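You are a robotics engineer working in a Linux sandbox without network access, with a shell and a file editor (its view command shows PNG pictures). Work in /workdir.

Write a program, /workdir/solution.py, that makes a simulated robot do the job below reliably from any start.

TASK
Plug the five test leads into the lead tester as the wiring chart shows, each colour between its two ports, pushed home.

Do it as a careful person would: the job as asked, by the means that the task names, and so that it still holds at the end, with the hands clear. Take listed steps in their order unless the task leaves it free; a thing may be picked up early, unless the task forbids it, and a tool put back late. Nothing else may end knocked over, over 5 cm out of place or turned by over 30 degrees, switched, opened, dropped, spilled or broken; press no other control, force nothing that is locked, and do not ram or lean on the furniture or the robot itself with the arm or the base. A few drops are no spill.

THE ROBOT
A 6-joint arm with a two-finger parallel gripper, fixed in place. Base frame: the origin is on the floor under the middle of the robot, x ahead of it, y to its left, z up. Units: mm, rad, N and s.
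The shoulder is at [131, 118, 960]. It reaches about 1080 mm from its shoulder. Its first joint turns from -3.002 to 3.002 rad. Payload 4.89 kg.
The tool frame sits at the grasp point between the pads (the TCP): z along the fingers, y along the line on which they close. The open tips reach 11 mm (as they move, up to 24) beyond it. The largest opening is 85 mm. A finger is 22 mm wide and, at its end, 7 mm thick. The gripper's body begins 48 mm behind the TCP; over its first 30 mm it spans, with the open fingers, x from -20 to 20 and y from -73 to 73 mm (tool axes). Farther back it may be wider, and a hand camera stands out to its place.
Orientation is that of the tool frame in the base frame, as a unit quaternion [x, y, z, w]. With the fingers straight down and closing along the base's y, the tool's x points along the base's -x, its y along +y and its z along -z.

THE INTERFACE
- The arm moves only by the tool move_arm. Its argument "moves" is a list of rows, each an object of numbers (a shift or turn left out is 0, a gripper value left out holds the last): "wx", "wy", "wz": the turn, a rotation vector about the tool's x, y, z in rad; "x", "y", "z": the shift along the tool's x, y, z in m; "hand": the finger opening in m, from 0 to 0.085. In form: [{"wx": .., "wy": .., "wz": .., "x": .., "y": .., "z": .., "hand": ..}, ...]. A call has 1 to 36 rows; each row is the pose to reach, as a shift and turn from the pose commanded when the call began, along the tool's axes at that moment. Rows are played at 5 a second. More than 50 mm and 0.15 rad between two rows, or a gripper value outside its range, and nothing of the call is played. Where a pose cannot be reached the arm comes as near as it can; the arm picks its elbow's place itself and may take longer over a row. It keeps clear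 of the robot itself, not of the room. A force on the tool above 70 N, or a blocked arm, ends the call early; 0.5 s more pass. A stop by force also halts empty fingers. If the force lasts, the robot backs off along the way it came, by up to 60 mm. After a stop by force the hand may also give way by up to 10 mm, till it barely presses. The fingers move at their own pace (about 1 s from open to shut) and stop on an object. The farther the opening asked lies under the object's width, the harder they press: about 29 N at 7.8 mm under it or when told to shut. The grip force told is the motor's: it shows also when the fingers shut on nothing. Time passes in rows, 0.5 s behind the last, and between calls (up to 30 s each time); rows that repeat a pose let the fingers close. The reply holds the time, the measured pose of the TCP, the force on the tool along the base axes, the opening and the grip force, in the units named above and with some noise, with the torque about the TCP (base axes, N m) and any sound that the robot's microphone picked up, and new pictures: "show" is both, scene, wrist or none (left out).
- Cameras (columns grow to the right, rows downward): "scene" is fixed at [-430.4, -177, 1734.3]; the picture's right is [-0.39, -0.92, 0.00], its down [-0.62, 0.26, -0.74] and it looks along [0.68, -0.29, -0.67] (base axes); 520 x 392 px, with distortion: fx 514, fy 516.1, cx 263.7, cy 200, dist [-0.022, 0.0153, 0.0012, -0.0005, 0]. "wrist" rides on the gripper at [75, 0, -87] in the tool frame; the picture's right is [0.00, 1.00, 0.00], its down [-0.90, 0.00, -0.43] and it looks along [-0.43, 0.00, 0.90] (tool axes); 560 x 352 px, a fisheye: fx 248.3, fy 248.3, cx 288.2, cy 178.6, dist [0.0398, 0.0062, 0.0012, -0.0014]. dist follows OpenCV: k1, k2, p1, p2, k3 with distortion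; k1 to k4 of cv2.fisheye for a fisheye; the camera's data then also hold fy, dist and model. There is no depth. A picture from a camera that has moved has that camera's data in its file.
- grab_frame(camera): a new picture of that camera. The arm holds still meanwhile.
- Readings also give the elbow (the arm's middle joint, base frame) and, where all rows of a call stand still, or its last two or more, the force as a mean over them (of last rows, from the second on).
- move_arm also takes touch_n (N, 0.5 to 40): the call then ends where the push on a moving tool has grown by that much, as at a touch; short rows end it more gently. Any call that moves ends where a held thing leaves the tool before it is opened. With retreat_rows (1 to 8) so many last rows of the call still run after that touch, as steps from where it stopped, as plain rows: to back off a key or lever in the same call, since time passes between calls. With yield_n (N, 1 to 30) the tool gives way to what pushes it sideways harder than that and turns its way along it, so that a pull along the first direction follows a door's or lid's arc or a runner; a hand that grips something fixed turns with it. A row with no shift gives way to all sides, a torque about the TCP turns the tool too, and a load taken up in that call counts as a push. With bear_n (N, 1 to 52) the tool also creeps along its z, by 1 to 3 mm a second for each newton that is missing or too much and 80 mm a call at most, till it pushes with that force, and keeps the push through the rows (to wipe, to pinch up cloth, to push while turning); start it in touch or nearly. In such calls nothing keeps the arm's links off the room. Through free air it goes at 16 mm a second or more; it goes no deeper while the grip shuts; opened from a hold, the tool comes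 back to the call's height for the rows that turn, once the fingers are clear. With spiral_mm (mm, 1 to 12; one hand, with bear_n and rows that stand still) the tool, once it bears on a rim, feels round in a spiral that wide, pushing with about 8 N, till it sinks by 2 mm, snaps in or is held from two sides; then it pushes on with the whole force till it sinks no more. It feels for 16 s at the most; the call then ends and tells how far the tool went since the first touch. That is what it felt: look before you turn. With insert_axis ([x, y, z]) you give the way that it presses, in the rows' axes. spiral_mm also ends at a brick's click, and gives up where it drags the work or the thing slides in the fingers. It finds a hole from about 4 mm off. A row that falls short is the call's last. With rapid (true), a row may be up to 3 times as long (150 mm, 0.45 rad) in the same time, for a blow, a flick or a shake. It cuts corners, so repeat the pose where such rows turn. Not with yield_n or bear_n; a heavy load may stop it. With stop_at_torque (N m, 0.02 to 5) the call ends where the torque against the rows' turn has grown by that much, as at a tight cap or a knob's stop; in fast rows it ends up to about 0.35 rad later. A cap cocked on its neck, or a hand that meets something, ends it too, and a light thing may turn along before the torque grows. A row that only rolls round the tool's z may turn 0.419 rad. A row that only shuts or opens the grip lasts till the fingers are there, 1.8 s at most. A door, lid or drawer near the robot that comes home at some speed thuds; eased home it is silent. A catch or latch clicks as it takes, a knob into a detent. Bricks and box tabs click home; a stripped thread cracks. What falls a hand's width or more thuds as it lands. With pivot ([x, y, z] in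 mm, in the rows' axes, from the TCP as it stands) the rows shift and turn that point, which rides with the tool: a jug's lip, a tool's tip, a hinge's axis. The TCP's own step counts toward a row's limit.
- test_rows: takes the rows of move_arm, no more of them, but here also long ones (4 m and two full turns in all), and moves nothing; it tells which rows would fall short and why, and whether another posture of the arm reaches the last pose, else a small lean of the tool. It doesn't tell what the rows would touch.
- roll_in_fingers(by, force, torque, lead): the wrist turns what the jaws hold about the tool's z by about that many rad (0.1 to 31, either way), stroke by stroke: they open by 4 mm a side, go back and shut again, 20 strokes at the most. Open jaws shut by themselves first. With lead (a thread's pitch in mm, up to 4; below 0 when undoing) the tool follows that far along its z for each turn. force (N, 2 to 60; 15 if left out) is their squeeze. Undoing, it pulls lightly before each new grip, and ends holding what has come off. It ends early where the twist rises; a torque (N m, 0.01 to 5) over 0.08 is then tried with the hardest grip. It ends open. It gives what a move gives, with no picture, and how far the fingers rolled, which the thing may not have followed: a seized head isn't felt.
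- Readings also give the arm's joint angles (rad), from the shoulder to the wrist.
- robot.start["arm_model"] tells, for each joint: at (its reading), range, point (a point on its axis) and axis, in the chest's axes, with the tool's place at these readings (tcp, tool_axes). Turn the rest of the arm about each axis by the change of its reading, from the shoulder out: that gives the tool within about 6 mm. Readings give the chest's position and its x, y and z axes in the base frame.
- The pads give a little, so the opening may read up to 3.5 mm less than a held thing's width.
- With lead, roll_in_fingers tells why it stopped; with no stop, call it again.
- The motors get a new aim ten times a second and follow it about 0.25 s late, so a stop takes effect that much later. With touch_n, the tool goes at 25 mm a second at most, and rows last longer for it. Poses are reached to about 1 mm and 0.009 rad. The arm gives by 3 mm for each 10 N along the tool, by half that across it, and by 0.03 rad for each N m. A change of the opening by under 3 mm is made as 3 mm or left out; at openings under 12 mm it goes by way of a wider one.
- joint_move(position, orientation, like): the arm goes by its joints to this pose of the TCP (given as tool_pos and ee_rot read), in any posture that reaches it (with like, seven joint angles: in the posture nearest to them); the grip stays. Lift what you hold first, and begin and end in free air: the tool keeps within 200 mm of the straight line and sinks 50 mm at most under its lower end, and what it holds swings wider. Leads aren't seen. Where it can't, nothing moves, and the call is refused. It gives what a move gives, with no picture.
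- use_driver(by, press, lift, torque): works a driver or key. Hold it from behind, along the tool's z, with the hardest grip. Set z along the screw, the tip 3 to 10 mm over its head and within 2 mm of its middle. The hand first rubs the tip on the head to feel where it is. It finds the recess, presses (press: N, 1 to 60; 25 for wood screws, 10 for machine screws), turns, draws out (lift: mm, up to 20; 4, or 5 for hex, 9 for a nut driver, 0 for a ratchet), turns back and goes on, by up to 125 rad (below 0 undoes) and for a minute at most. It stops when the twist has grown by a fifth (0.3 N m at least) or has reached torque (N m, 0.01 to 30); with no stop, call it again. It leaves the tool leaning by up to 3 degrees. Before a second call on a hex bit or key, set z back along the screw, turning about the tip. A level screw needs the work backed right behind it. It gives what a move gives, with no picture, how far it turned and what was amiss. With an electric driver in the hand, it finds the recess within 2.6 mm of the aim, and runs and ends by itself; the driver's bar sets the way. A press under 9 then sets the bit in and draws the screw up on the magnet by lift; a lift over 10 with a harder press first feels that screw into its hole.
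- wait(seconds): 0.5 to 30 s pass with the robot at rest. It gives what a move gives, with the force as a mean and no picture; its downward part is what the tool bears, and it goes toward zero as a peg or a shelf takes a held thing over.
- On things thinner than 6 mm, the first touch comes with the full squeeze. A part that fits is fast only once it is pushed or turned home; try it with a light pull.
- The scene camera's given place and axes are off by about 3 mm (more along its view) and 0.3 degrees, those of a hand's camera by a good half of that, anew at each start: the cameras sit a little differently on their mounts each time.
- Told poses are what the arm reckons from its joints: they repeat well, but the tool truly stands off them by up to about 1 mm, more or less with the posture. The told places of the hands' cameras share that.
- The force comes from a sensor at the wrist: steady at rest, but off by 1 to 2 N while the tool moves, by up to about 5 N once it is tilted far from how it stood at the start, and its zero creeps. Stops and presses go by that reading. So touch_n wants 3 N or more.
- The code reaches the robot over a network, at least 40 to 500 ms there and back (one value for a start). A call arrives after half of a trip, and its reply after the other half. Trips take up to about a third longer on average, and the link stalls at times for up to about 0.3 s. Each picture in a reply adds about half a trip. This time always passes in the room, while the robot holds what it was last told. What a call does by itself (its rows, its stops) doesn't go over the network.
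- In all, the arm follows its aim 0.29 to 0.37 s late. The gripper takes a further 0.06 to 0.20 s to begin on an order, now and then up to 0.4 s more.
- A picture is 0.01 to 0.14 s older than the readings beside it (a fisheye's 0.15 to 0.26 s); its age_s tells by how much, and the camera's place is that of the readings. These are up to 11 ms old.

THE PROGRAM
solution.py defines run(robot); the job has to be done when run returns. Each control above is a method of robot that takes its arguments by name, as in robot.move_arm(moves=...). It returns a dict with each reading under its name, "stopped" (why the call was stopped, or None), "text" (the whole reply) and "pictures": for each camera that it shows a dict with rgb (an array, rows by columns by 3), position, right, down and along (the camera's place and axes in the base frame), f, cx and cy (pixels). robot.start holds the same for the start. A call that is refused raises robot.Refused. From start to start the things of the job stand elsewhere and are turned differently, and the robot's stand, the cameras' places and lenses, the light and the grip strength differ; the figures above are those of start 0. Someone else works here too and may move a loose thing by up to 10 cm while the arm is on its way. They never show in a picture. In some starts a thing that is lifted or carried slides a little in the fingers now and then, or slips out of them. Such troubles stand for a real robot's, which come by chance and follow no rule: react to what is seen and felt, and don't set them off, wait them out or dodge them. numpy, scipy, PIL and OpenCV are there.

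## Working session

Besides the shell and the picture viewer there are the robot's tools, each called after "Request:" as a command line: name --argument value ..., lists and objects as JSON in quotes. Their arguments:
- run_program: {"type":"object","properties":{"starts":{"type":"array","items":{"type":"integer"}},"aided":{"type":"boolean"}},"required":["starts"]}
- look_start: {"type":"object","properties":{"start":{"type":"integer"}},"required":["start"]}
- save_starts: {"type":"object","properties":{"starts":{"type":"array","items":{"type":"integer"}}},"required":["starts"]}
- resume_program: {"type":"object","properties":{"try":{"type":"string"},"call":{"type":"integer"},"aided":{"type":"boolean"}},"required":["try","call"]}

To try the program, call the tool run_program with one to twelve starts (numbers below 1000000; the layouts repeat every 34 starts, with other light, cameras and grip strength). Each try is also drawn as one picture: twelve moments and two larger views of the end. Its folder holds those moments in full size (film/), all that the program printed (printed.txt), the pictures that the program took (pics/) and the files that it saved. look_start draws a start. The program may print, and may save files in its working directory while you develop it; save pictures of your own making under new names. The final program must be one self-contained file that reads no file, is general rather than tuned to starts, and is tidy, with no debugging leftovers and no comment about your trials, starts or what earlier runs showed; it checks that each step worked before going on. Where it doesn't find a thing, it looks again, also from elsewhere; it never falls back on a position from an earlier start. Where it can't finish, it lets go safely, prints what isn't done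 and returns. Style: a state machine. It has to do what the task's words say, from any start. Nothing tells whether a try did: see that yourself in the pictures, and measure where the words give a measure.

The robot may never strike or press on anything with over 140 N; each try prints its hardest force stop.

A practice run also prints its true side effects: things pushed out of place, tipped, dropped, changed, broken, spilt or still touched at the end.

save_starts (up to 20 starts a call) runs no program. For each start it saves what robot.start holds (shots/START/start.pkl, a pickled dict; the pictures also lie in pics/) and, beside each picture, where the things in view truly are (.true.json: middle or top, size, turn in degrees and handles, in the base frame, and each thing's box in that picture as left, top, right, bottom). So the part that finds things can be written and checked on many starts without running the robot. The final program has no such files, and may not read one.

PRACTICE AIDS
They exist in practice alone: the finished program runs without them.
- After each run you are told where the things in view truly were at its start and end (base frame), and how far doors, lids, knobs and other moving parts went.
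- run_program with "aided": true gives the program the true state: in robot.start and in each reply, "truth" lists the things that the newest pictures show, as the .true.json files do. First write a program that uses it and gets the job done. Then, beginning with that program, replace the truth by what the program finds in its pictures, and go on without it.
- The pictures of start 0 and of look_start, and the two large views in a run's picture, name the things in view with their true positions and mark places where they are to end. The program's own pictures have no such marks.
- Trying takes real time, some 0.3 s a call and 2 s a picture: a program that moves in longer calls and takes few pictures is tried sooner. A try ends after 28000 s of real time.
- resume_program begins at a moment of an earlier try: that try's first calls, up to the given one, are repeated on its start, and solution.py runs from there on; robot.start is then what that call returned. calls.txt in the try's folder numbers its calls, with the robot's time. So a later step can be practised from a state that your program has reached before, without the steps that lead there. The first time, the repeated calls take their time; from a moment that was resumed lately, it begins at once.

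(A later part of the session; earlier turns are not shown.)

Request:
run_program --starts '[1180,1181,1182,1183,1184,1185,1186,1187,1188,1189,1190,1193]'

```text
start 1180: the program ran to its end; ended at 537 s after 180 calls; force stops 0; side effects: none; picture: runs/057_start1180/film.png
truly, at the start (base frame, mm): yellow test lead middle [551.0, -498.0, 743.0]; yellow lead plug middle [536.0, -619.0, 746.0], turned 162.0 degrees; yellow lead plug middle [492.0, -605.0, 746.0], turned 162.0 degrees; blue test lead middle [701.0, -577.0, 742.0]; blue lead plug middle [685.0, -697.0, 746.0], turned 162.0 degrees; blue lead plug middle [641.0, -683.0, 746.0], turned 162.0 degrees; red test lead middle [315.0, -560.0, 743.0]; red lead plug middle [361.0, -673.0, 746.0], turned -169.0 degrees; red lead plug middle [315.0, -682.0, 746.0], turned -169.0 degrees; green test lead middle [426.0, -549.0, 743.0]; green lead plug middle [441.0, -670.0, 746.0], turned 176.0 degrees; green lead plug middle [395.0, -667.0, 746.0], turned 176.0 degrees; black test lead middle [195.0, -508.0, 743.0]; black lead plug middle [223.0, -627.0, 746.0], turned -178.0 degrees; black lead plug middle [177.0, -629.0, 746.0], turned -178.0 degrees
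truly, at the end (base frame, mm): yellow test lead middle [492.0, -630.0, 760.0]; yellow lead plug middle [633.0, -722.0, 780.0], turned -180.0 degrees; yellow lead plug middle [349.0, -723.0, 780.0], turned 180.0 degrees; blue test lead middle [426.0, -650.0, 769.0]; blue lead plug middle [261.0, -723.0, 780.0], turned 180.0 degrees; blue lead plug middle [589.0, -723.0, 780.0], turned -180.0 degrees; red test lead middle [450.0, -628.0, 759.0]; red lead plug middle [393.0, -723.0, 780.0], turned 180.0 degrees; red lead plug middle [545.0, -723.0, 780.0], turned -180.0 degrees; green test lead middle [366.0, -630.0, 761.0]; green lead plug middle [501.0, -723.0, 780.0], turned -180.0 degrees; green lead plug middle [217.0, -723.0, 780.0], turned 180.0 degrees; black test lead middle [381.0, -619.0, 769.0]; black lead plug middle [305.0, -723.0, 780.0], turned 180.0 degrees; black lead plug middle [457.0, -723.0, 780.0], turned -180.0 degrees; wiring chart middle [452.0, -949.0, 873.0], turned -179.0 degrees
Wiring: yellow 1-B, blue 2-D, red 3-A, green 4-E, black 5-C
The yellow plug is in port 1.
The green plug is in port 4.
The green plug is in port E.
The red plug is in port A.
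The yellow plug is in port B.
The red plug is in port 3.
The blue plug is in port 2.
The blue plug is in port D.
The black plug is in port C.
The black plug is in port 5.
All five leads are plugged in.

start 1181: the program ran to its end; ended at 489 s after 178 calls; force stops 0; side effects: none; picture: runs/057_start1181/film.png
truly, at the start (base frame, mm): yellow test lead middle [606.0, -544.0, 743.0]; yellow lead plug middle [577.0, -662.0, 746.0], turned 156.0 degrees; yellow lead plug middle [535.0, -644.0, 746.0], turned 156.0 degrees; blue test lead middle [732.0, -510.0, 743.0]; blue lead plug middle [706.0, -629.0, 746.0], turned 156.0 degrees; blue lead plug middle [664.0, -611.0, 746.0], turned 156.0 degrees; red test lead middle [419.0, -560.0, 744.0]; red lead plug middle [386.0, -679.0, 746.0], turned 154.0 degrees; red lead plug middle [345.0, -656.0, 746.0], turned 155.0 degrees; green test lead middle [437.0, -536.0, 744.0]; green lead plug middle [490.0, -644.0, 746.0], turned -167.0 degrees; green lead plug middle [457.0, -654.0, 746.0], turned -156.0 degrees; black test lead middle [317.0, -472.0, 743.0]; black lead plug middle [333.0, -593.0, 746.0], turned 177.0 degrees; black lead plug middle [287.0, -590.0, 746.0], turned 177.0 degrees; red lock tub middle [110.0, -552.0, 751.0], turned 180.0 degrees
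truly, at the end (base frame, mm): yellow test lead middle [541.0, -650.0, 767.0]; yellow lead plug middle [399.0, -722.0, 780.0], turned 180.0 degrees; yellow lead plug middle [683.0, -723.0, 780.0], turned -180.0 degrees; blue test lead middle [477.0, -649.0, 771.0]; blue lead plug middle [311.0, -723.0, 780.0], turned 180.0 degrees; blue lead plug middle [639.0, -722.0, 780.0], turned -180.0 degrees; red test lead middle [501.0, -629.0, 759.0]; red lead plug middle [443.0, -722.0, 780.0], turned 180.0 degrees; red lead plug middle [595.0, -723.0, 780.0], turned -180.0 degrees; green test lead middle [414.0, -629.0, 761.0]; green lead plug middle [551.0, -722.0, 780.0], turned -180.0 degrees; green lead plug middle [267.0, -723.0, 780.0], turned 180.0 degrees; black test lead middle [439.0, -610.0, 759.0]; black lead plug middle [507.0, -723.0, 780.0], turned -180.0 degrees; black lead plug middle [355.0, -723.0, 780.0], turned 180.0 degrees; wiring chart middle [416.0, -967.0, 873.0], turned 178.0 degrees
Wiring: yellow 1-B, blue 2-D, red 3-A, green 4-E, black 5-C
The green plug is in port 4.
The black plug is in port 5.
The green plug is in port E.
The yellow plug is in port 1.
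The red plug is in port A.
The yellow plug is in port B.
The red plug is in port 3.
The blue plug is in port 2.
The blue plug is in port D.
The black plug is in port C.
All five leads are plugged in.

start 1182: the program ran to its end; ended at 552 s after 190 calls; force stops 0; side effects: none; picture: runs/057_start1182/film.png
truly, at the start (base frame, mm): yellow test lead middle [531.0, -530.0, 743.0]; yellow lead plug middle [544.0, -651.0, 746.0], turned 175.0 degrees; yellow lead plug middle [498.0, -649.0, 746.0], turned 175.0 degrees; blue test lead middle [526.0, -419.0, 743.0]; blue lead plug middle [615.0, -503.0, 746.0], turned -145.0 degrees; blue lead plug middle [577.0, -528.0, 746.0], turned -144.0 degrees; red test lead middle [379.0, -421.0, 743.0]; red lead plug middle [423.0, -540.0, 746.0], turned -166.0 degrees; red lead plug middle [377.0, -537.0, 746.0], turned -171.0 degrees; green test lead middle [422.0, -507.0, 743.0]; green lead plug middle [448.0, -627.0, 746.0], turned -178.0 degrees; green lead plug middle [403.0, -626.0, 746.0], turned -178.0 degrees; black test lead middle [210.0, -536.0, 743.0]; black lead plug middle [257.0, -648.0, 746.0], turned -168.0 degrees; black lead plug middle [212.0, -658.0, 746.0], turned -168.0 degrees; blue clip tub middle [-15.0, -462.0, 751.0], turned 180.0 degrees
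truly, at the end (base frame, mm): yellow test lead middle [473.0, -588.0, 764.0]; yellow lead plug middle [633.0, -672.0, 780.0], turned -180.0 degrees; yellow lead plug middle [349.0, -672.0, 780.0], turned -180.0 degrees; blue test lead middle [426.0, -593.0, 768.0]; blue lead plug middle [589.0, -673.0, 780.0], turned -180.0 degrees; blue lead plug middle [261.0, -673.0, 780.0], turned 180.0 degrees; red test lead middle [444.0, -567.0, 758.0]; red lead plug middle [545.0, -673.0, 780.0], turned -180.0 degrees; red lead plug middle [393.0, -672.0, 780.0], turned -180.0 degrees; green test lead middle [378.0, -593.0, 763.0]; green lead plug middle [501.0, -672.0, 780.0], turned 180.0 degrees; green lead plug middle [217.0, -673.0, 780.0], turned 180.0 degrees; black test lead middle [381.0, -572.0, 761.0]; black lead plug middle [305.0, -672.0, 780.0], turned 180.0 degrees; black lead plug middle [457.0, -673.0, 780.0], turned -180.0 degrees; wiring chart middle [483.0, -905.0, 873.0], turned -177.0 degrees
Wiring: yellow 1-B, blue 2-D, red 3-A, green 4-E, black 5-C
The red plug is in port A.
The yellow plug is in port 1.
The red plug is in port 3.
The yellow plug is in port B.
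The green plug is in port 4.
The black plug is in port C.
The black plug is in port 5.
The green plug is in port E.
The blue plug is in port D.
The blue plug is in port 2.
All five leads are plugged in.

start 1183: the program ran to its end; ended at 530 s after 184 calls; force stops 0; side effects: none; picture: runs/057_start1183/film.png
truly, at the start (base frame, mm): yellow test lead middle [607.0, -494.0, 743.0]; yellow lead plug middle [587.0, -615.0, 746.0], turned 160.0 degrees; yellow lead plug middle [544.0, -599.0, 746.0], turned 160.0 degrees; blue test lead middle [731.0, -441.0, 743.0]; blue lead plug middle [681.0, -552.0, 746.0], turned 145.0 degrees; blue lead plug middle [644.0, -525.0, 746.0], turned 145.0 degrees; red test lead middle [346.0, -541.0, 743.0]; red lead plug middle [406.0, -647.0, 746.0], turned -162.0 degrees; red lead plug middle [362.0, -662.0, 746.0], turned -162.0 degrees; green test lead middle [487.0, -512.0, 743.0]; green lead plug middle [500.0, -633.0, 746.0], turned 175.0 degrees; green lead plug middle [454.0, -629.0, 746.0], turned 175.0 degrees; black test lead middle [195.0, -543.0, 743.0]; black lead plug middle [245.0, -654.0, 746.0], turned -166.0 degrees; black lead plug middle [201.0, -665.0, 746.0], turned -166.0 degrees
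truly, at the end (base frame, mm): yellow test lead middle [541.0, -579.0, 762.0]; yellow lead plug middle [683.0, -672.0, 780.0], turned -180.0 degrees; yellow lead plug middle [399.0, -672.0, 780.0], turned 180.0 degrees; blue test lead middle [475.0, -593.0, 769.0]; blue lead plug middle [639.0, -673.0, 780.0], turned -180.0 degrees; blue lead plug middle [311.0, -673.0, 780.0], turned 180.0 degrees; red test lead middle [501.0, -580.0, 761.0]; red lead plug middle [443.0, -673.0, 780.0], turned 180.0 degrees; red lead plug middle [595.0, -673.0, 780.0], turned -180.0 degrees; green test lead middle [411.0, -578.0, 762.0]; green lead plug middle [551.0, -672.0, 780.0], turned -180.0 degrees; green lead plug middle [267.0, -672.0, 780.0], turned 180.0 degrees; black test lead middle [433.0, -560.0, 758.0]; black lead plug middle [507.0, -673.0, 780.0], turned 180.0 degrees; black lead plug middle [355.0, -673.0, 780.0], turned -180.0 degrees; wiring chart middle [405.0, -902.0, 873.0], turned 179.0 degrees
Wiring: yellow 1-B, blue 2-D, red 3-A, green 4-E, black 5-C
The yellow plug is in port 1.
The green plug is in port 4.
The black plug is in port 5.
The green plug is in port E.
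The red plug is in port A.
The red plug is in port 3.
The yellow plug is in port B.
The black plug is in port C.
The blue plug is in port D.
The blue plug is in port 2.
All five leads are plugged in.

start 1184: the program ran to its end; ended at 564 s after 180 calls; force stops 0; side effects: none; picture: runs/057_start1184/film.png
truly, at the start (base frame, mm): yellow test lead middle [437.0, -543.0, 743.0]; yellow lead plug middle [507.0, -643.0, 746.0], turned -156.0 degrees; yellow lead plug middle [465.0, -662.0, 746.0], turned -156.0 degrees; blue test lead middle [576.0, -456.0, 743.0]; blue lead plug middle [605.0, -574.0, 746.0], turned -177.0 degrees; blue lead plug middle [559.0, -577.0, 746.0], turned -177.0 degrees; red test lead middle [239.0, -494.0, 743.0]; red lead plug middle [291.0, -604.0, 746.0], turned -166.0 degrees; red lead plug middle [247.0, -616.0, 746.0], turned -165.0 degrees; green test lead middle [309.0, -542.0, 743.0]; green lead plug middle [362.0, -652.0, 746.0], turned -165.0 degrees; green lead plug middle [317.0, -663.0, 746.0], turned -165.0 degrees; black test lead middle [92.0, -484.0, 743.0]; black lead plug middle [171.0, -577.0, 746.0], turned -150.0 degrees; black lead plug middle [131.0, -600.0, 746.0], turned -150.0 degrees
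truly, at the end (base frame, mm): yellow test lead middle [449.0, -585.0, 759.0]; yellow lead plug middle [583.0, -673.0, 780.0], turned -180.0 degrees; yellow lead plug middle [299.0, -673.0, 780.0], turned 180.0 degrees; blue test lead middle [376.0, -602.0, 769.0]; blue lead plug middle [211.0, -673.0, 780.0], turned 180.0 degrees; blue lead plug middle [539.0, -673.0, 780.0], turned -180.0 degrees; red test lead middle [387.0, -575.0, 758.0]; red lead plug middle [495.0, -673.0, 780.0], turned -180.0 degrees; red lead plug middle [343.0, -673.0, 780.0], turned -180.0 degrees; green test lead middle [318.0, -581.0, 759.0]; green lead plug middle [451.0, -673.0, 780.0], turned -180.0 degrees; green lead plug middle [167.0, -673.0, 780.0], turned 180.0 degrees; black test lead middle [331.0, -569.0, 767.0]; black lead plug middle [255.0, -673.0, 780.0], turned 180.0 degrees; black lead plug middle [407.0, -673.0, 780.0], turned -180.0 degrees; wiring chart middle [324.0, -918.0, 873.0], turned -178.0 degrees
Wiring: yellow 1-B, blue 2-D, red 3-A, green 4-E, black 5-C
The green plug is in port E.
The yellow plug is in port 1.
The yellow plug is in port B.
The red plug is in port 3.
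The green plug is in port 4.
The red plug is in port A.
The blue plug is in port 2.
The blue plug is in port D.
The black plug is in port C.
The black plug is in port 5.
All five leads are plugged in.

start 1185: the program ran to its end; ended at 543 s after 182 calls; force stops 0; side effects: none; picture: runs/057_start1185/film.png
truly, at the start (base frame, mm): yellow test lead middle [569.0, -524.0, 743.0]; yellow lead plug middle [608.0, -640.0, 746.0], turned -172.0 degrees; yellow lead plug middle [563.0, -646.0, 746.0], turned -172.0 degrees; blue test lead middle [761.0, -481.0, 741.0]; blue lead plug middle [710.0, -592.0, 746.0], turned 144.0 degrees; blue lead plug middle [673.0, -565.0, 746.0], turned 144.0 degrees; red test lead middle [404.0, -471.0, 743.0]; red lead plug middle [395.0, -593.0, 746.0], turned 165.0 degrees; red lead plug middle [350.0, -581.0, 746.0], turned 165.0 degrees; green test lead middle [469.0, -541.0, 743.0]; green lead plug middle [468.0, -662.0, 746.0], turned 169.0 degrees; green lead plug middle [423.0, -654.0, 746.0], turned 169.0 degrees; black test lead middle [213.0, -511.0, 743.0]; black lead plug middle [263.0, -623.0, 746.0], turned -167.0 degrees; black lead plug middle [218.0, -633.0, 746.0], turned -167.0 degrees
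truly, at the end (base frame, mm): yellow test lead middle [552.0, -589.0, 759.0]; yellow lead plug middle [683.0, -673.0, 780.0], turned -180.0 degrees; yellow lead plug middle [399.0, -673.0, 780.0], turned 180.0 degrees; blue test lead middle [476.0, -604.0, 771.0]; blue lead plug middle [311.0, -673.0, 780.0], turned 180.0 degrees; blue lead plug middle [639.0, -673.0, 780.0], turned -180.0 degrees; red test lead middle [499.0, -569.0, 757.0]; red lead plug middle [595.0, -673.0, 780.0], turned -180.0 degrees; red lead plug middle [443.0, -673.0, 780.0], turned 180.0 degrees; green test lead middle [422.0, -583.0, 759.0]; green lead plug middle [551.0, -673.0, 780.0], turned -180.0 degrees; green lead plug middle [267.0, -673.0, 780.0], turned 180.0 degrees; black test lead middle [431.0, -569.0, 763.0]; black lead plug middle [355.0, -673.0, 780.0], turned 180.0 degrees; black lead plug middle [507.0, -672.0, 780.0], turned -180.0 degrees; wiring chart middle [401.0, -906.0, 873.0], turned -177.0 degrees
Wiring: yellow 1-B, blue 2-D, red 3-A, green 4-E, black 5-C
The yellow plug is in port 1.
The green plug is in port E.
The yellow plug is in port B.
The red plug is in port 3.
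The green plug is in port 4.
The red plug is in port A.
The black plug is in port C.
The blue plug is in port 2.
The blue plug is in port D.
The black plug is in port 5.
All five leads are plugged in.

start 1186: the program ran to its end; ended at 579 s after 182 calls; force stops 0; side effects: none; picture: runs/057_start1186/film.png
truly, at the start (base frame, mm): yellow test lead middle [532.0, -445.0, 743.0]; yellow lead plug middle [580.0, -556.0, 746.0], turned -167.0 degrees; yellow lead plug middle [536.0, -566.0, 746.0], turned -167.0 degrees; blue test lead middle [720.0, -405.0, 743.0]; blue lead plug middle [724.0, -527.0, 746.0], turned 171.0 degrees; blue lead plug middle [678.0, -519.0, 746.0], turned 171.0 degrees; red test lead middle [372.0, -426.0, 743.0]; red lead plug middle [397.0, -545.0, 746.0], turned -179.0 degrees; red lead plug middle [351.0, -546.0, 746.0], turned -179.0 degrees; green test lead middle [450.0, -474.0, 743.0]; green lead plug middle [476.0, -593.0, 746.0], turned -178.0 degrees; green lead plug middle [430.0, -595.0, 746.0], turned -178.0 degrees; black test lead middle [296.0, -486.0, 743.0]; black lead plug middle [321.0, -605.0, 746.0], turned -179.0 degrees; black lead plug middle [275.0, -606.0, 746.0], turned -179.0 degrees; red lock tub middle [110.0, -452.0, 751.0], turned 180.0 degrees
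truly, at the end (base frame, mm): yellow test lead middle [541.0, -550.0, 767.0]; yellow lead plug middle [399.0, -623.0, 780.0], turned 180.0 degrees; yellow lead plug middle [683.0, -623.0, 780.0], turned -180.0 degrees; blue test lead middle [476.0, -549.0, 773.0]; blue lead plug middle [311.0, -623.0, 780.0], turned 180.0 degrees; blue lead plug middle [639.0, -623.0, 780.0], turned -180.0 degrees; red test lead middle [497.0, -530.0, 762.0]; red lead plug middle [443.0, -623.0, 780.0], turned 180.0 degrees; red lead plug middle [595.0, -623.0, 780.0], turned -180.0 degrees; green test lead middle [412.0, -529.0, 762.0]; green lead plug middle [551.0, -622.0, 780.0], turned -180.0 degrees; green lead plug middle [267.0, -622.0, 780.0], turned 180.0 degrees; black test lead middle [442.0, -521.0, 760.0]; black lead plug middle [355.0, -622.0, 780.0], turned 180.0 degrees; black lead plug middle [507.0, -623.0, 780.0], turned -180.0 degrees; wiring chart middle [423.0, -871.0, 873.0], turned 177.0 degrees
Wiring: yellow 1-B, blue 2-D, red 3-A, green 4-E, black 5-C
The yellow plug is in port 1.
The black plug is in port C.
The green plug is in port 4.
The black plug is in port 5.
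The green plug is in port E.
The red plug is in port A.
The yellow plug is in port B.
The red plug is in port 3.
The blue plug is in port 2.
The blue plug is in port D.
All five leads are plugged in.

start 1187: the program ran to its end; ended at 511 s after 180 calls; force stops 0; side effects: none; picture: runs/057_start1187/film.png
truly, at the start (base frame, mm): yellow test lead middle [537.0, -451.0, 745.0]; yellow lead plug middle [587.0, -562.0, 746.0], turned -167.0 degrees; yellow lead plug middle [543.0, -573.0, 746.0], turned -166.0 degrees; blue test lead middle [639.0, -351.0, 742.0]; blue lead plug middle [675.0, -467.0, 746.0], turned -174.0 degrees; blue lead plug middle [629.0, -472.0, 746.0], turned -174.0 degrees; red test lead middle [403.0, -385.0, 743.0]; red lead plug middle [432.0, -504.0, 746.0], turned -177.0 degrees; red lead plug middle [386.0, -506.0, 746.0], turned -177.0 degrees; green test lead middle [512.0, -487.0, 743.0]; green lead plug middle [477.0, -604.0, 746.0], turned 152.0 degrees; green lead plug middle [437.0, -582.0, 746.0], turned 152.0 degrees; black test lead middle [257.0, -470.0, 743.0]; black lead plug middle [283.0, -589.0, 746.0], turned -179.0 degrees; black lead plug middle [237.0, -590.0, 746.0], turned -179.0 degrees
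truly, at the end (base frame, mm): yellow test lead middle [541.0, -529.0, 760.0]; yellow lead plug middle [683.0, -622.0, 780.0], turned -180.0 degrees; yellow lead plug middle [399.0, -623.0, 780.0], turned 180.0 degrees; blue test lead middle [475.0, -552.0, 773.0]; blue lead plug middle [311.0, -623.0, 780.0], turned -180.0 degrees; blue lead plug middle [639.0, -622.0, 780.0], turned -180.0 degrees; red test lead middle [510.0, -510.0, 759.0]; red lead plug middle [595.0, -623.0, 780.0], turned -180.0 degrees; red lead plug middle [443.0, -623.0, 780.0], turned -180.0 degrees; green test lead middle [415.0, -529.0, 761.0]; green lead plug middle [551.0, -623.0, 780.0], turned -180.0 degrees; green lead plug middle [267.0, -622.0, 780.0], turned -180.0 degrees; black test lead middle [430.0, -521.0, 762.0]; black lead plug middle [355.0, -622.0, 780.0], turned 180.0 degrees; black lead plug middle [507.0, -622.0, 780.0], turned -180.0 degrees; wiring chart middle [428.0, -847.0, 873.0], turned 175.0 degrees
Wiring: yellow 1-B, blue 2-D, red 3-A, green 4-E, black 5-C
The yellow plug is in port 1.
The red plug is in port 3.
The yellow plug is in port B.
The green plug is in port 4.
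The red plug is in port A.
The black plug is in port C.
The black plug is in port 5.
The green plug is in port E.
The blue plug is in port 2.
The blue plug is in port D.
All five leads are plugged in.

start 1188: the program ran to its end; ended at 652 s after 216 calls; force stops 0; side effects: none; picture: runs/057_start1188/film.png
truly, at the start (base frame, mm): yellow test lead middle [554.0, -530.0, 743.0]; yellow lead plug middle [575.0, -651.0, 746.0], turned 179.0 degrees; yellow lead plug middle [529.0, -650.0, 746.0], turned 179.0 degrees; blue test lead middle [733.0, -579.0, 743.0]; blue lead plug middle [683.0, -690.0, 746.0], turned 145.0 degrees; blue lead plug middle [645.0, -663.0, 746.0], turned 145.0 degrees; red test lead middle [414.0, -542.0, 743.0]; red lead plug middle [404.0, -664.0, 746.0], turned 164.0 degrees; red lead plug middle [359.0, -651.0, 746.0], turned 164.0 degrees; green test lead middle [490.0, -611.0, 744.0]; green lead plug middle [558.0, -713.0, 746.0], turned 173.0 degrees; green lead plug middle [512.0, -707.0, 746.0], turned 173.0 degrees; black test lead middle [264.0, -476.0, 743.0]; black lead plug middle [326.0, -581.0, 746.0], turned -160.0 degrees; black lead plug middle [283.0, -596.0, 746.0], turned -160.0 degrees
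truly, at the end (base frame, mm): yellow test lead middle [529.0, -651.0, 767.0]; yellow lead plug middle [399.0, -722.0, 780.0], turned 180.0 degrees; yellow lead plug middle [683.0, -723.0, 780.0], turned -180.0 degrees; blue test lead middle [476.0, -655.0, 776.0]; blue lead plug middle [311.0, -723.0, 780.0], turned 180.0 degrees; blue lead plug middle [639.0, -723.0, 780.0], turned -180.0 degrees; red test lead middle [495.0, -630.0, 758.0]; red lead plug middle [443.0, -722.0, 780.0], turned -180.0 degrees; red lead plug middle [595.0, -722.0, 780.0], turned -180.0 degrees; green test lead middle [415.0, -656.0, 765.0]; green lead plug middle [551.0, -722.0, 780.0], turned 180.0 degrees; green lead plug middle [267.0, -723.0, 780.0], turned 180.0 degrees; black test lead middle [435.0, -619.0, 766.0]; black lead plug middle [355.0, -723.0, 780.0], turned 180.0 degrees; black lead plug middle [507.0, -723.0, 780.0], turned 180.0 degrees; wiring chart middle [439.0, -969.0, 873.0], turned -179.0 degrees
Wiring: yellow 1-B, blue 2-D, red 3-A, green 4-E, black 5-C
The red plug is in port A.
The yellow plug is in port B.
The green plug is in port 4.
The red plug is in port 3.
The black plug is in port C.
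The blue plug is in port 2.
The blue plug is in port D.
Trying again: the yellow plug was laid down to be taken afresh
The yellow plug is in port 1.
The green plug is in port E.
The black plug is in port 5.
All five leads are plugged in.

start 1189: the program ran to its end; ended at 517 s after 183 calls; force stops 0; side effects: none; picture: runs/057_start1189/film.png
truly, at the start (base frame, mm): yellow test lead middle [600.0, -530.0, 743.0]; yellow lead plug middle [642.0, -645.0, 746.0], turned -171.0 degrees; yellow lead plug middle [597.0, -652.0, 746.0], turned -171.0 degrees; blue test lead middle [751.0, -503.0, 743.0]; blue lead plug middle [779.0, -621.0, 746.0], turned -178.0 degrees; blue lead plug middle [733.0, -623.0, 746.0], turned -178.0 degrees; red test lead middle [490.0, -423.0, 744.0]; red lead plug middle [517.0, -542.0, 746.0], turned -178.0 degrees; red lead plug middle [471.0, -543.0, 746.0], turned -178.0 degrees; green test lead middle [523.0, -490.0, 743.0]; green lead plug middle [559.0, -606.0, 746.0], turned -174.0 degrees; green lead plug middle [513.0, -611.0, 746.0], turned -174.0 degrees; black test lead middle [303.0, -427.0, 743.0]; black lead plug middle [378.0, -523.0, 746.0], turned -153.0 degrees; black lead plug middle [338.0, -544.0, 746.0], turned -153.0 degrees; red lock tub middle [160.0, -502.0, 751.0], turned 180.0 degrees
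truly, at the end (base frame, mm): yellow test lead middle [589.0, -580.0, 760.0]; yellow lead plug middle [733.0, -673.0, 780.0], turned -180.0 degrees; yellow lead plug middle [449.0, -673.0, 780.0], turned 180.0 degrees; blue test lead middle [525.0, -605.0, 767.0]; blue lead plug middle [361.0, -673.0, 780.0], turned 180.0 degrees; blue lead plug middle [689.0, -673.0, 780.0], turned -180.0 degrees; red test lead middle [571.0, -561.0, 756.0]; red lead plug middle [645.0, -672.0, 780.0], turned -180.0 degrees; red lead plug middle [493.0, -673.0, 780.0], turned 180.0 degrees; green test lead middle [469.0, -597.0, 767.0]; green lead plug middle [601.0, -672.0, 780.0], turned -180.0 degrees; green lead plug middle [317.0, -673.0, 780.0], turned 180.0 degrees; black test lead middle [480.0, -587.0, 766.0]; black lead plug middle [405.0, -673.0, 780.0], turned 180.0 degrees; black lead plug middle [557.0, -672.0, 780.0], turned -180.0 degrees; wiring chart middle [544.0, -914.0, 873.0], turned -178.0 degrees
Wiring: yellow 1-B, blue 2-D, red 3-A, green 4-E, black 5-C
The black plug is in port C.
The green plug is in port E.
The yellow plug is in port 1.
The red plug is in port 3.
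The red plug is in port A.
The yellow plug is in port B.
The blue plug is in port 2.
The blue plug is in port D.
The green plug is in port 4.
The black plug is in port 5.
All five leads are plugged in.

start 1190: the program ran to its end; ended at 570 s after 195 calls; force stops 0; side effects: none; picture: runs/057_start1190/film.png
truly, at the start (base frame, mm): yellow test lead middle [453.0, -448.0, 743.0]; yellow lead plug middle [531.0, -541.0, 746.0], turned -151.0 degrees; yellow lead plug middle [491.0, -563.0, 746.0], turned -151.0 degrees; blue test lead middle [591.0, -413.0, 743.0]; blue lead plug middle [632.0, -527.0, 746.0], turned -171.0 degrees; blue lead plug middle [586.0, -534.0, 746.0], turned -171.0 degrees; red test lead middle [315.0, -522.0, 743.0]; red lead plug middle [363.0, -634.0, 746.0], turned -168.0 degrees; red lead plug middle [318.0, -644.0, 746.0], turned -168.0 degrees; green test lead middle [510.0, -537.0, 745.0]; green lead plug middle [541.0, -653.0, 746.0], turned -177.0 degrees; green lead plug middle [495.0, -655.0, 746.0], turned -177.0 degrees; black test lead middle [226.0, -538.0, 743.0]; black lead plug middle [259.0, -655.0, 746.0], turned -175.0 degrees; black lead plug middle [213.0, -659.0, 746.0], turned -175.0 degrees; red lock tub middle [60.0, -502.0, 751.0], turned 180.0 degrees
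truly, at the end (base frame, mm): yellow test lead middle [486.0, -581.0, 758.0]; yellow lead plug middle [633.0, -672.0, 780.0], turned -180.0 degrees; yellow lead plug middle [349.0, -672.0, 780.0], turned 180.0 degrees; blue test lead middle [424.0, -605.0, 768.0]; blue lead plug middle [261.0, -673.0, 780.0], turned 180.0 degrees; blue lead plug middle [589.0, -673.0, 780.0], turned -180.0 degrees; red test lead middle [424.0, -596.0, 766.0]; red lead plug middle [545.0, -672.0, 780.0], turned -180.0 degrees; red lead plug middle [393.0, -672.0, 780.0], turned -180.0 degrees; green test lead middle [364.0, -606.0, 771.0]; green lead plug middle [217.0, -673.0, 780.0], turned 180.0 degrees; green lead plug middle [501.0, -673.0, 780.0], turned -180.0 degrees; black test lead middle [379.0, -575.0, 761.0]; black lead plug middle [305.0, -673.0, 780.0], turned 180.0 degrees; black lead plug middle [457.0, -672.0, 780.0], turned -180.0 degrees; wiring chart middle [416.0, -913.0, 873.0], turned 180.0 degrees
Wiring: yellow 1-B, blue 2-D, red 3-A, green 4-E, black 5-C
The green plug is in port 4.
The red plug is in port A.
The black plug is in port C.
The yellow plug is in port 1.
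The black plug is in port 5.
The green plug is in port E.
The blue plug is in port 2.
The blue plug is in port D.
The red plug is in port 3.
The yellow plug is in port B.
All five leads are plugged in.

start 1193: the program ran to its end; ended at 775 s after 259 calls; force stops 0; side effects: none; picture: runs/057_start1193/film.png
truly, at the start (base frame, mm): yellow test lead middle [420.0, -479.0, 744.0]; yellow lead plug middle [485.0, -568.0, 746.0], turned -160.0 degrees; yellow lead plug middle [457.0, -604.0, 746.0], turned -159.0 degrees; blue test lead middle [609.0, -445.0, 743.0]; blue lead plug middle [641.0, -563.0, 746.0], turned -176.0 degrees; blue lead plug middle [595.0, -566.0, 746.0], turned -176.0 degrees; red test lead middle [316.0, -441.0, 757.0]; red lead plug middle [271.0, -548.0, 747.0], turned 41.0 degrees; red lead plug middle [234.0, -531.0, 747.0], turned -121.0 degrees; green test lead middle [365.0, -492.0, 743.0]; green lead plug middle [372.0, -613.0, 746.0], turned 179.0 degrees; green lead plug middle [330.0, -608.0, 746.0], turned 173.0 degrees; black test lead middle [189.0, -447.0, 743.0]; black lead plug middle [154.0, -564.0, 746.0], turned 153.0 degrees; black lead plug middle [113.0, -542.0, 746.0], turned 153.0 degrees; red lock tub middle [10.0, -452.0, 751.0], turned 180.0 degrees
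truly, at the end (base frame, mm): yellow test lead middle [435.0, -529.0, 764.0]; yellow lead plug middle [583.0, -623.0, 780.0], turned -180.0 degrees; yellow lead plug middle [299.0, -622.0, 780.0], turned 180.0 degrees; blue test lead middle [379.0, -552.0, 768.0]; blue lead plug middle [211.0, -622.0, 780.0], turned 180.0 degrees; blue lead plug middle [539.0, -623.0, 780.0], turned -180.0 degrees; red test lead middle [402.0, -528.0, 758.0]; red lead plug middle [495.0, -623.0, 780.0], turned 0.0 degrees; red lead plug middle [343.0, -622.0, 780.0], turned 0.0 degrees; green test lead middle [316.0, -531.0, 768.0]; green lead plug middle [451.0, -623.0, 780.0], turned -180.0 degrees; green lead plug middle [167.0, -623.0, 780.0], turned 180.0 degrees; black test lead middle [347.0, -536.0, 764.0]; black lead plug middle [255.0, -622.0, 780.0], turned 180.0 degrees; black lead plug middle [407.0, -622.0, 780.0], turned -180.0 degrees; wiring chart middle [432.0, -857.0, 873.0], turned -176.0 degrees
Wiring: yellow 1-B, blue 2-D, red 3-A, green 4-E, black 5-C
The yellow plug is in port 1.
The green plug is in port E.
The red plug is in port 3.
The black plug is in port C.
The blue plug is in port 2.
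The blue plug is in port D.
The red plug is in port A.
Trying again: the plug was caught or slipped on its way up
Port 3 has lost its plug.
The red plug is in port 3.
Trying again: the yellow plug was laid down to be taken afresh
The black plug is in port 5.
Trying again: the green plug was laid down to be taken afresh
The yellow plug is in port B.
The green plug is in port 4.
All five leads are plugged in.
```

View /workdir/runs/057_start1193/film.png

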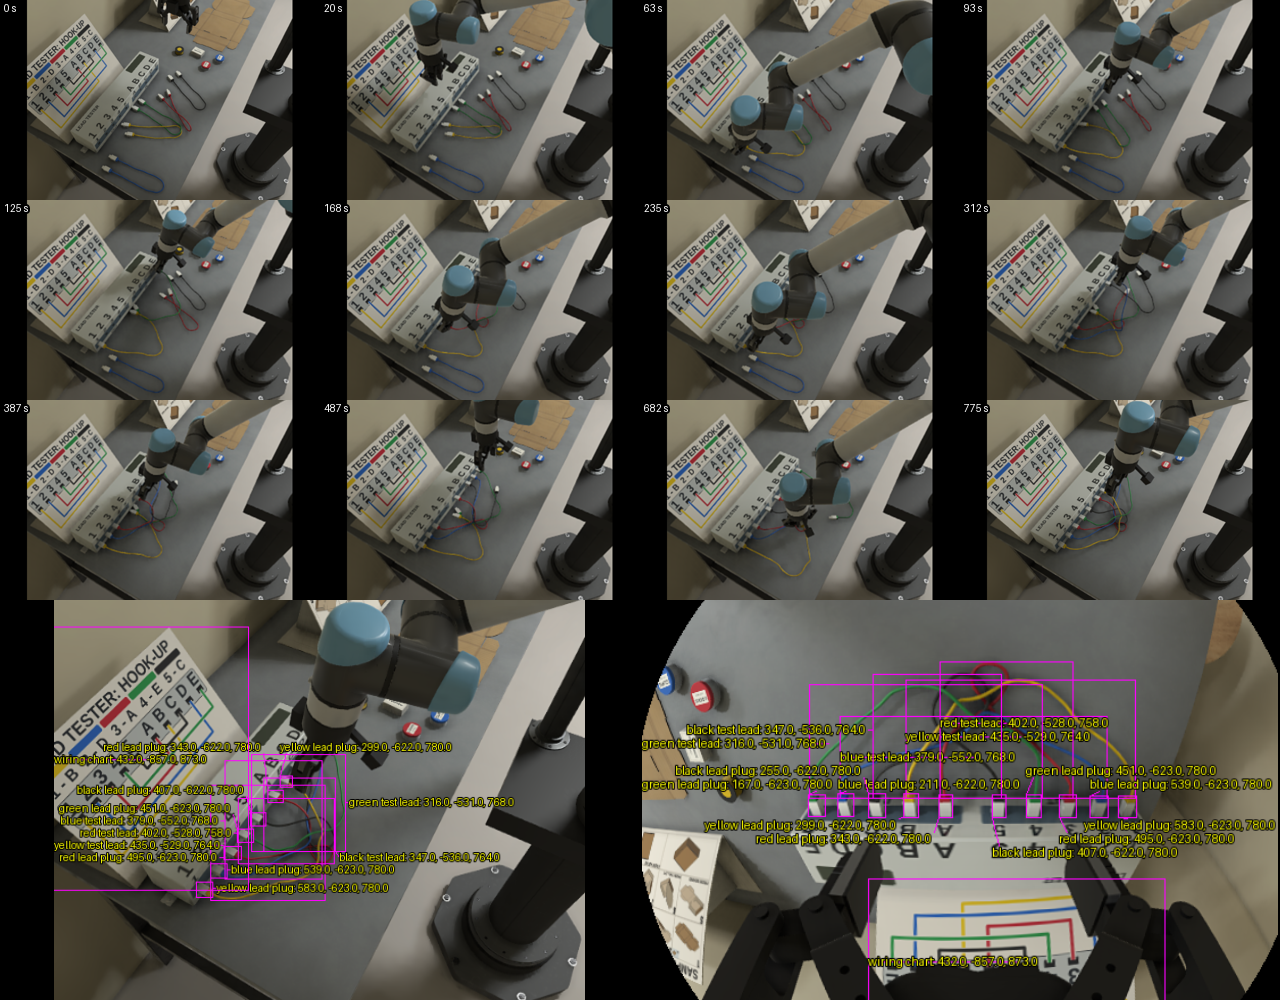

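```bash
cd /workdir; cmp solution.py runs/057_start1193/solution.py && cmp solution.py runs/056_start1168/solution.py && echo same file; for d in runs/05[67]_*; do echo $d retries $(grep -c "Trying again" $d/printed.txt) laid $(grep -c "laid down" $d/printed.txt) lost $(grep -c "lost its" $d/printed.txt) slip $(grep -c "slipped\|got away" $d/printed.txt) met $(grep -c "met something" $d/printed.txt) fault $(grep -c "Fault" $d/printed.txt); done | grep -v "retries 0 laid 0 lost 0 slip 0 met 0 fault 0"
```

```text
same file
runs/056_start1174 retries 4 laid 4 lost 1 slip 0 met 0 fault 0
runs/056_start1177 retries 12 laid 12 lost 2 slip 0 met 0 fault 0
runs/056_start1178 retries 2 laid 2 lost 0 slip 0 met 0 fault 0
runs/056_start1179 retries 4 laid 3 lost 0 slip 0 met 1 fault 0
runs/057_start1188 retries 1 laid 1 lost 0 slip 0 met 0 fault 0
runs/057_start1193 retries 3 laid 2 lost 1 slip 1 met 0 fault 0
```

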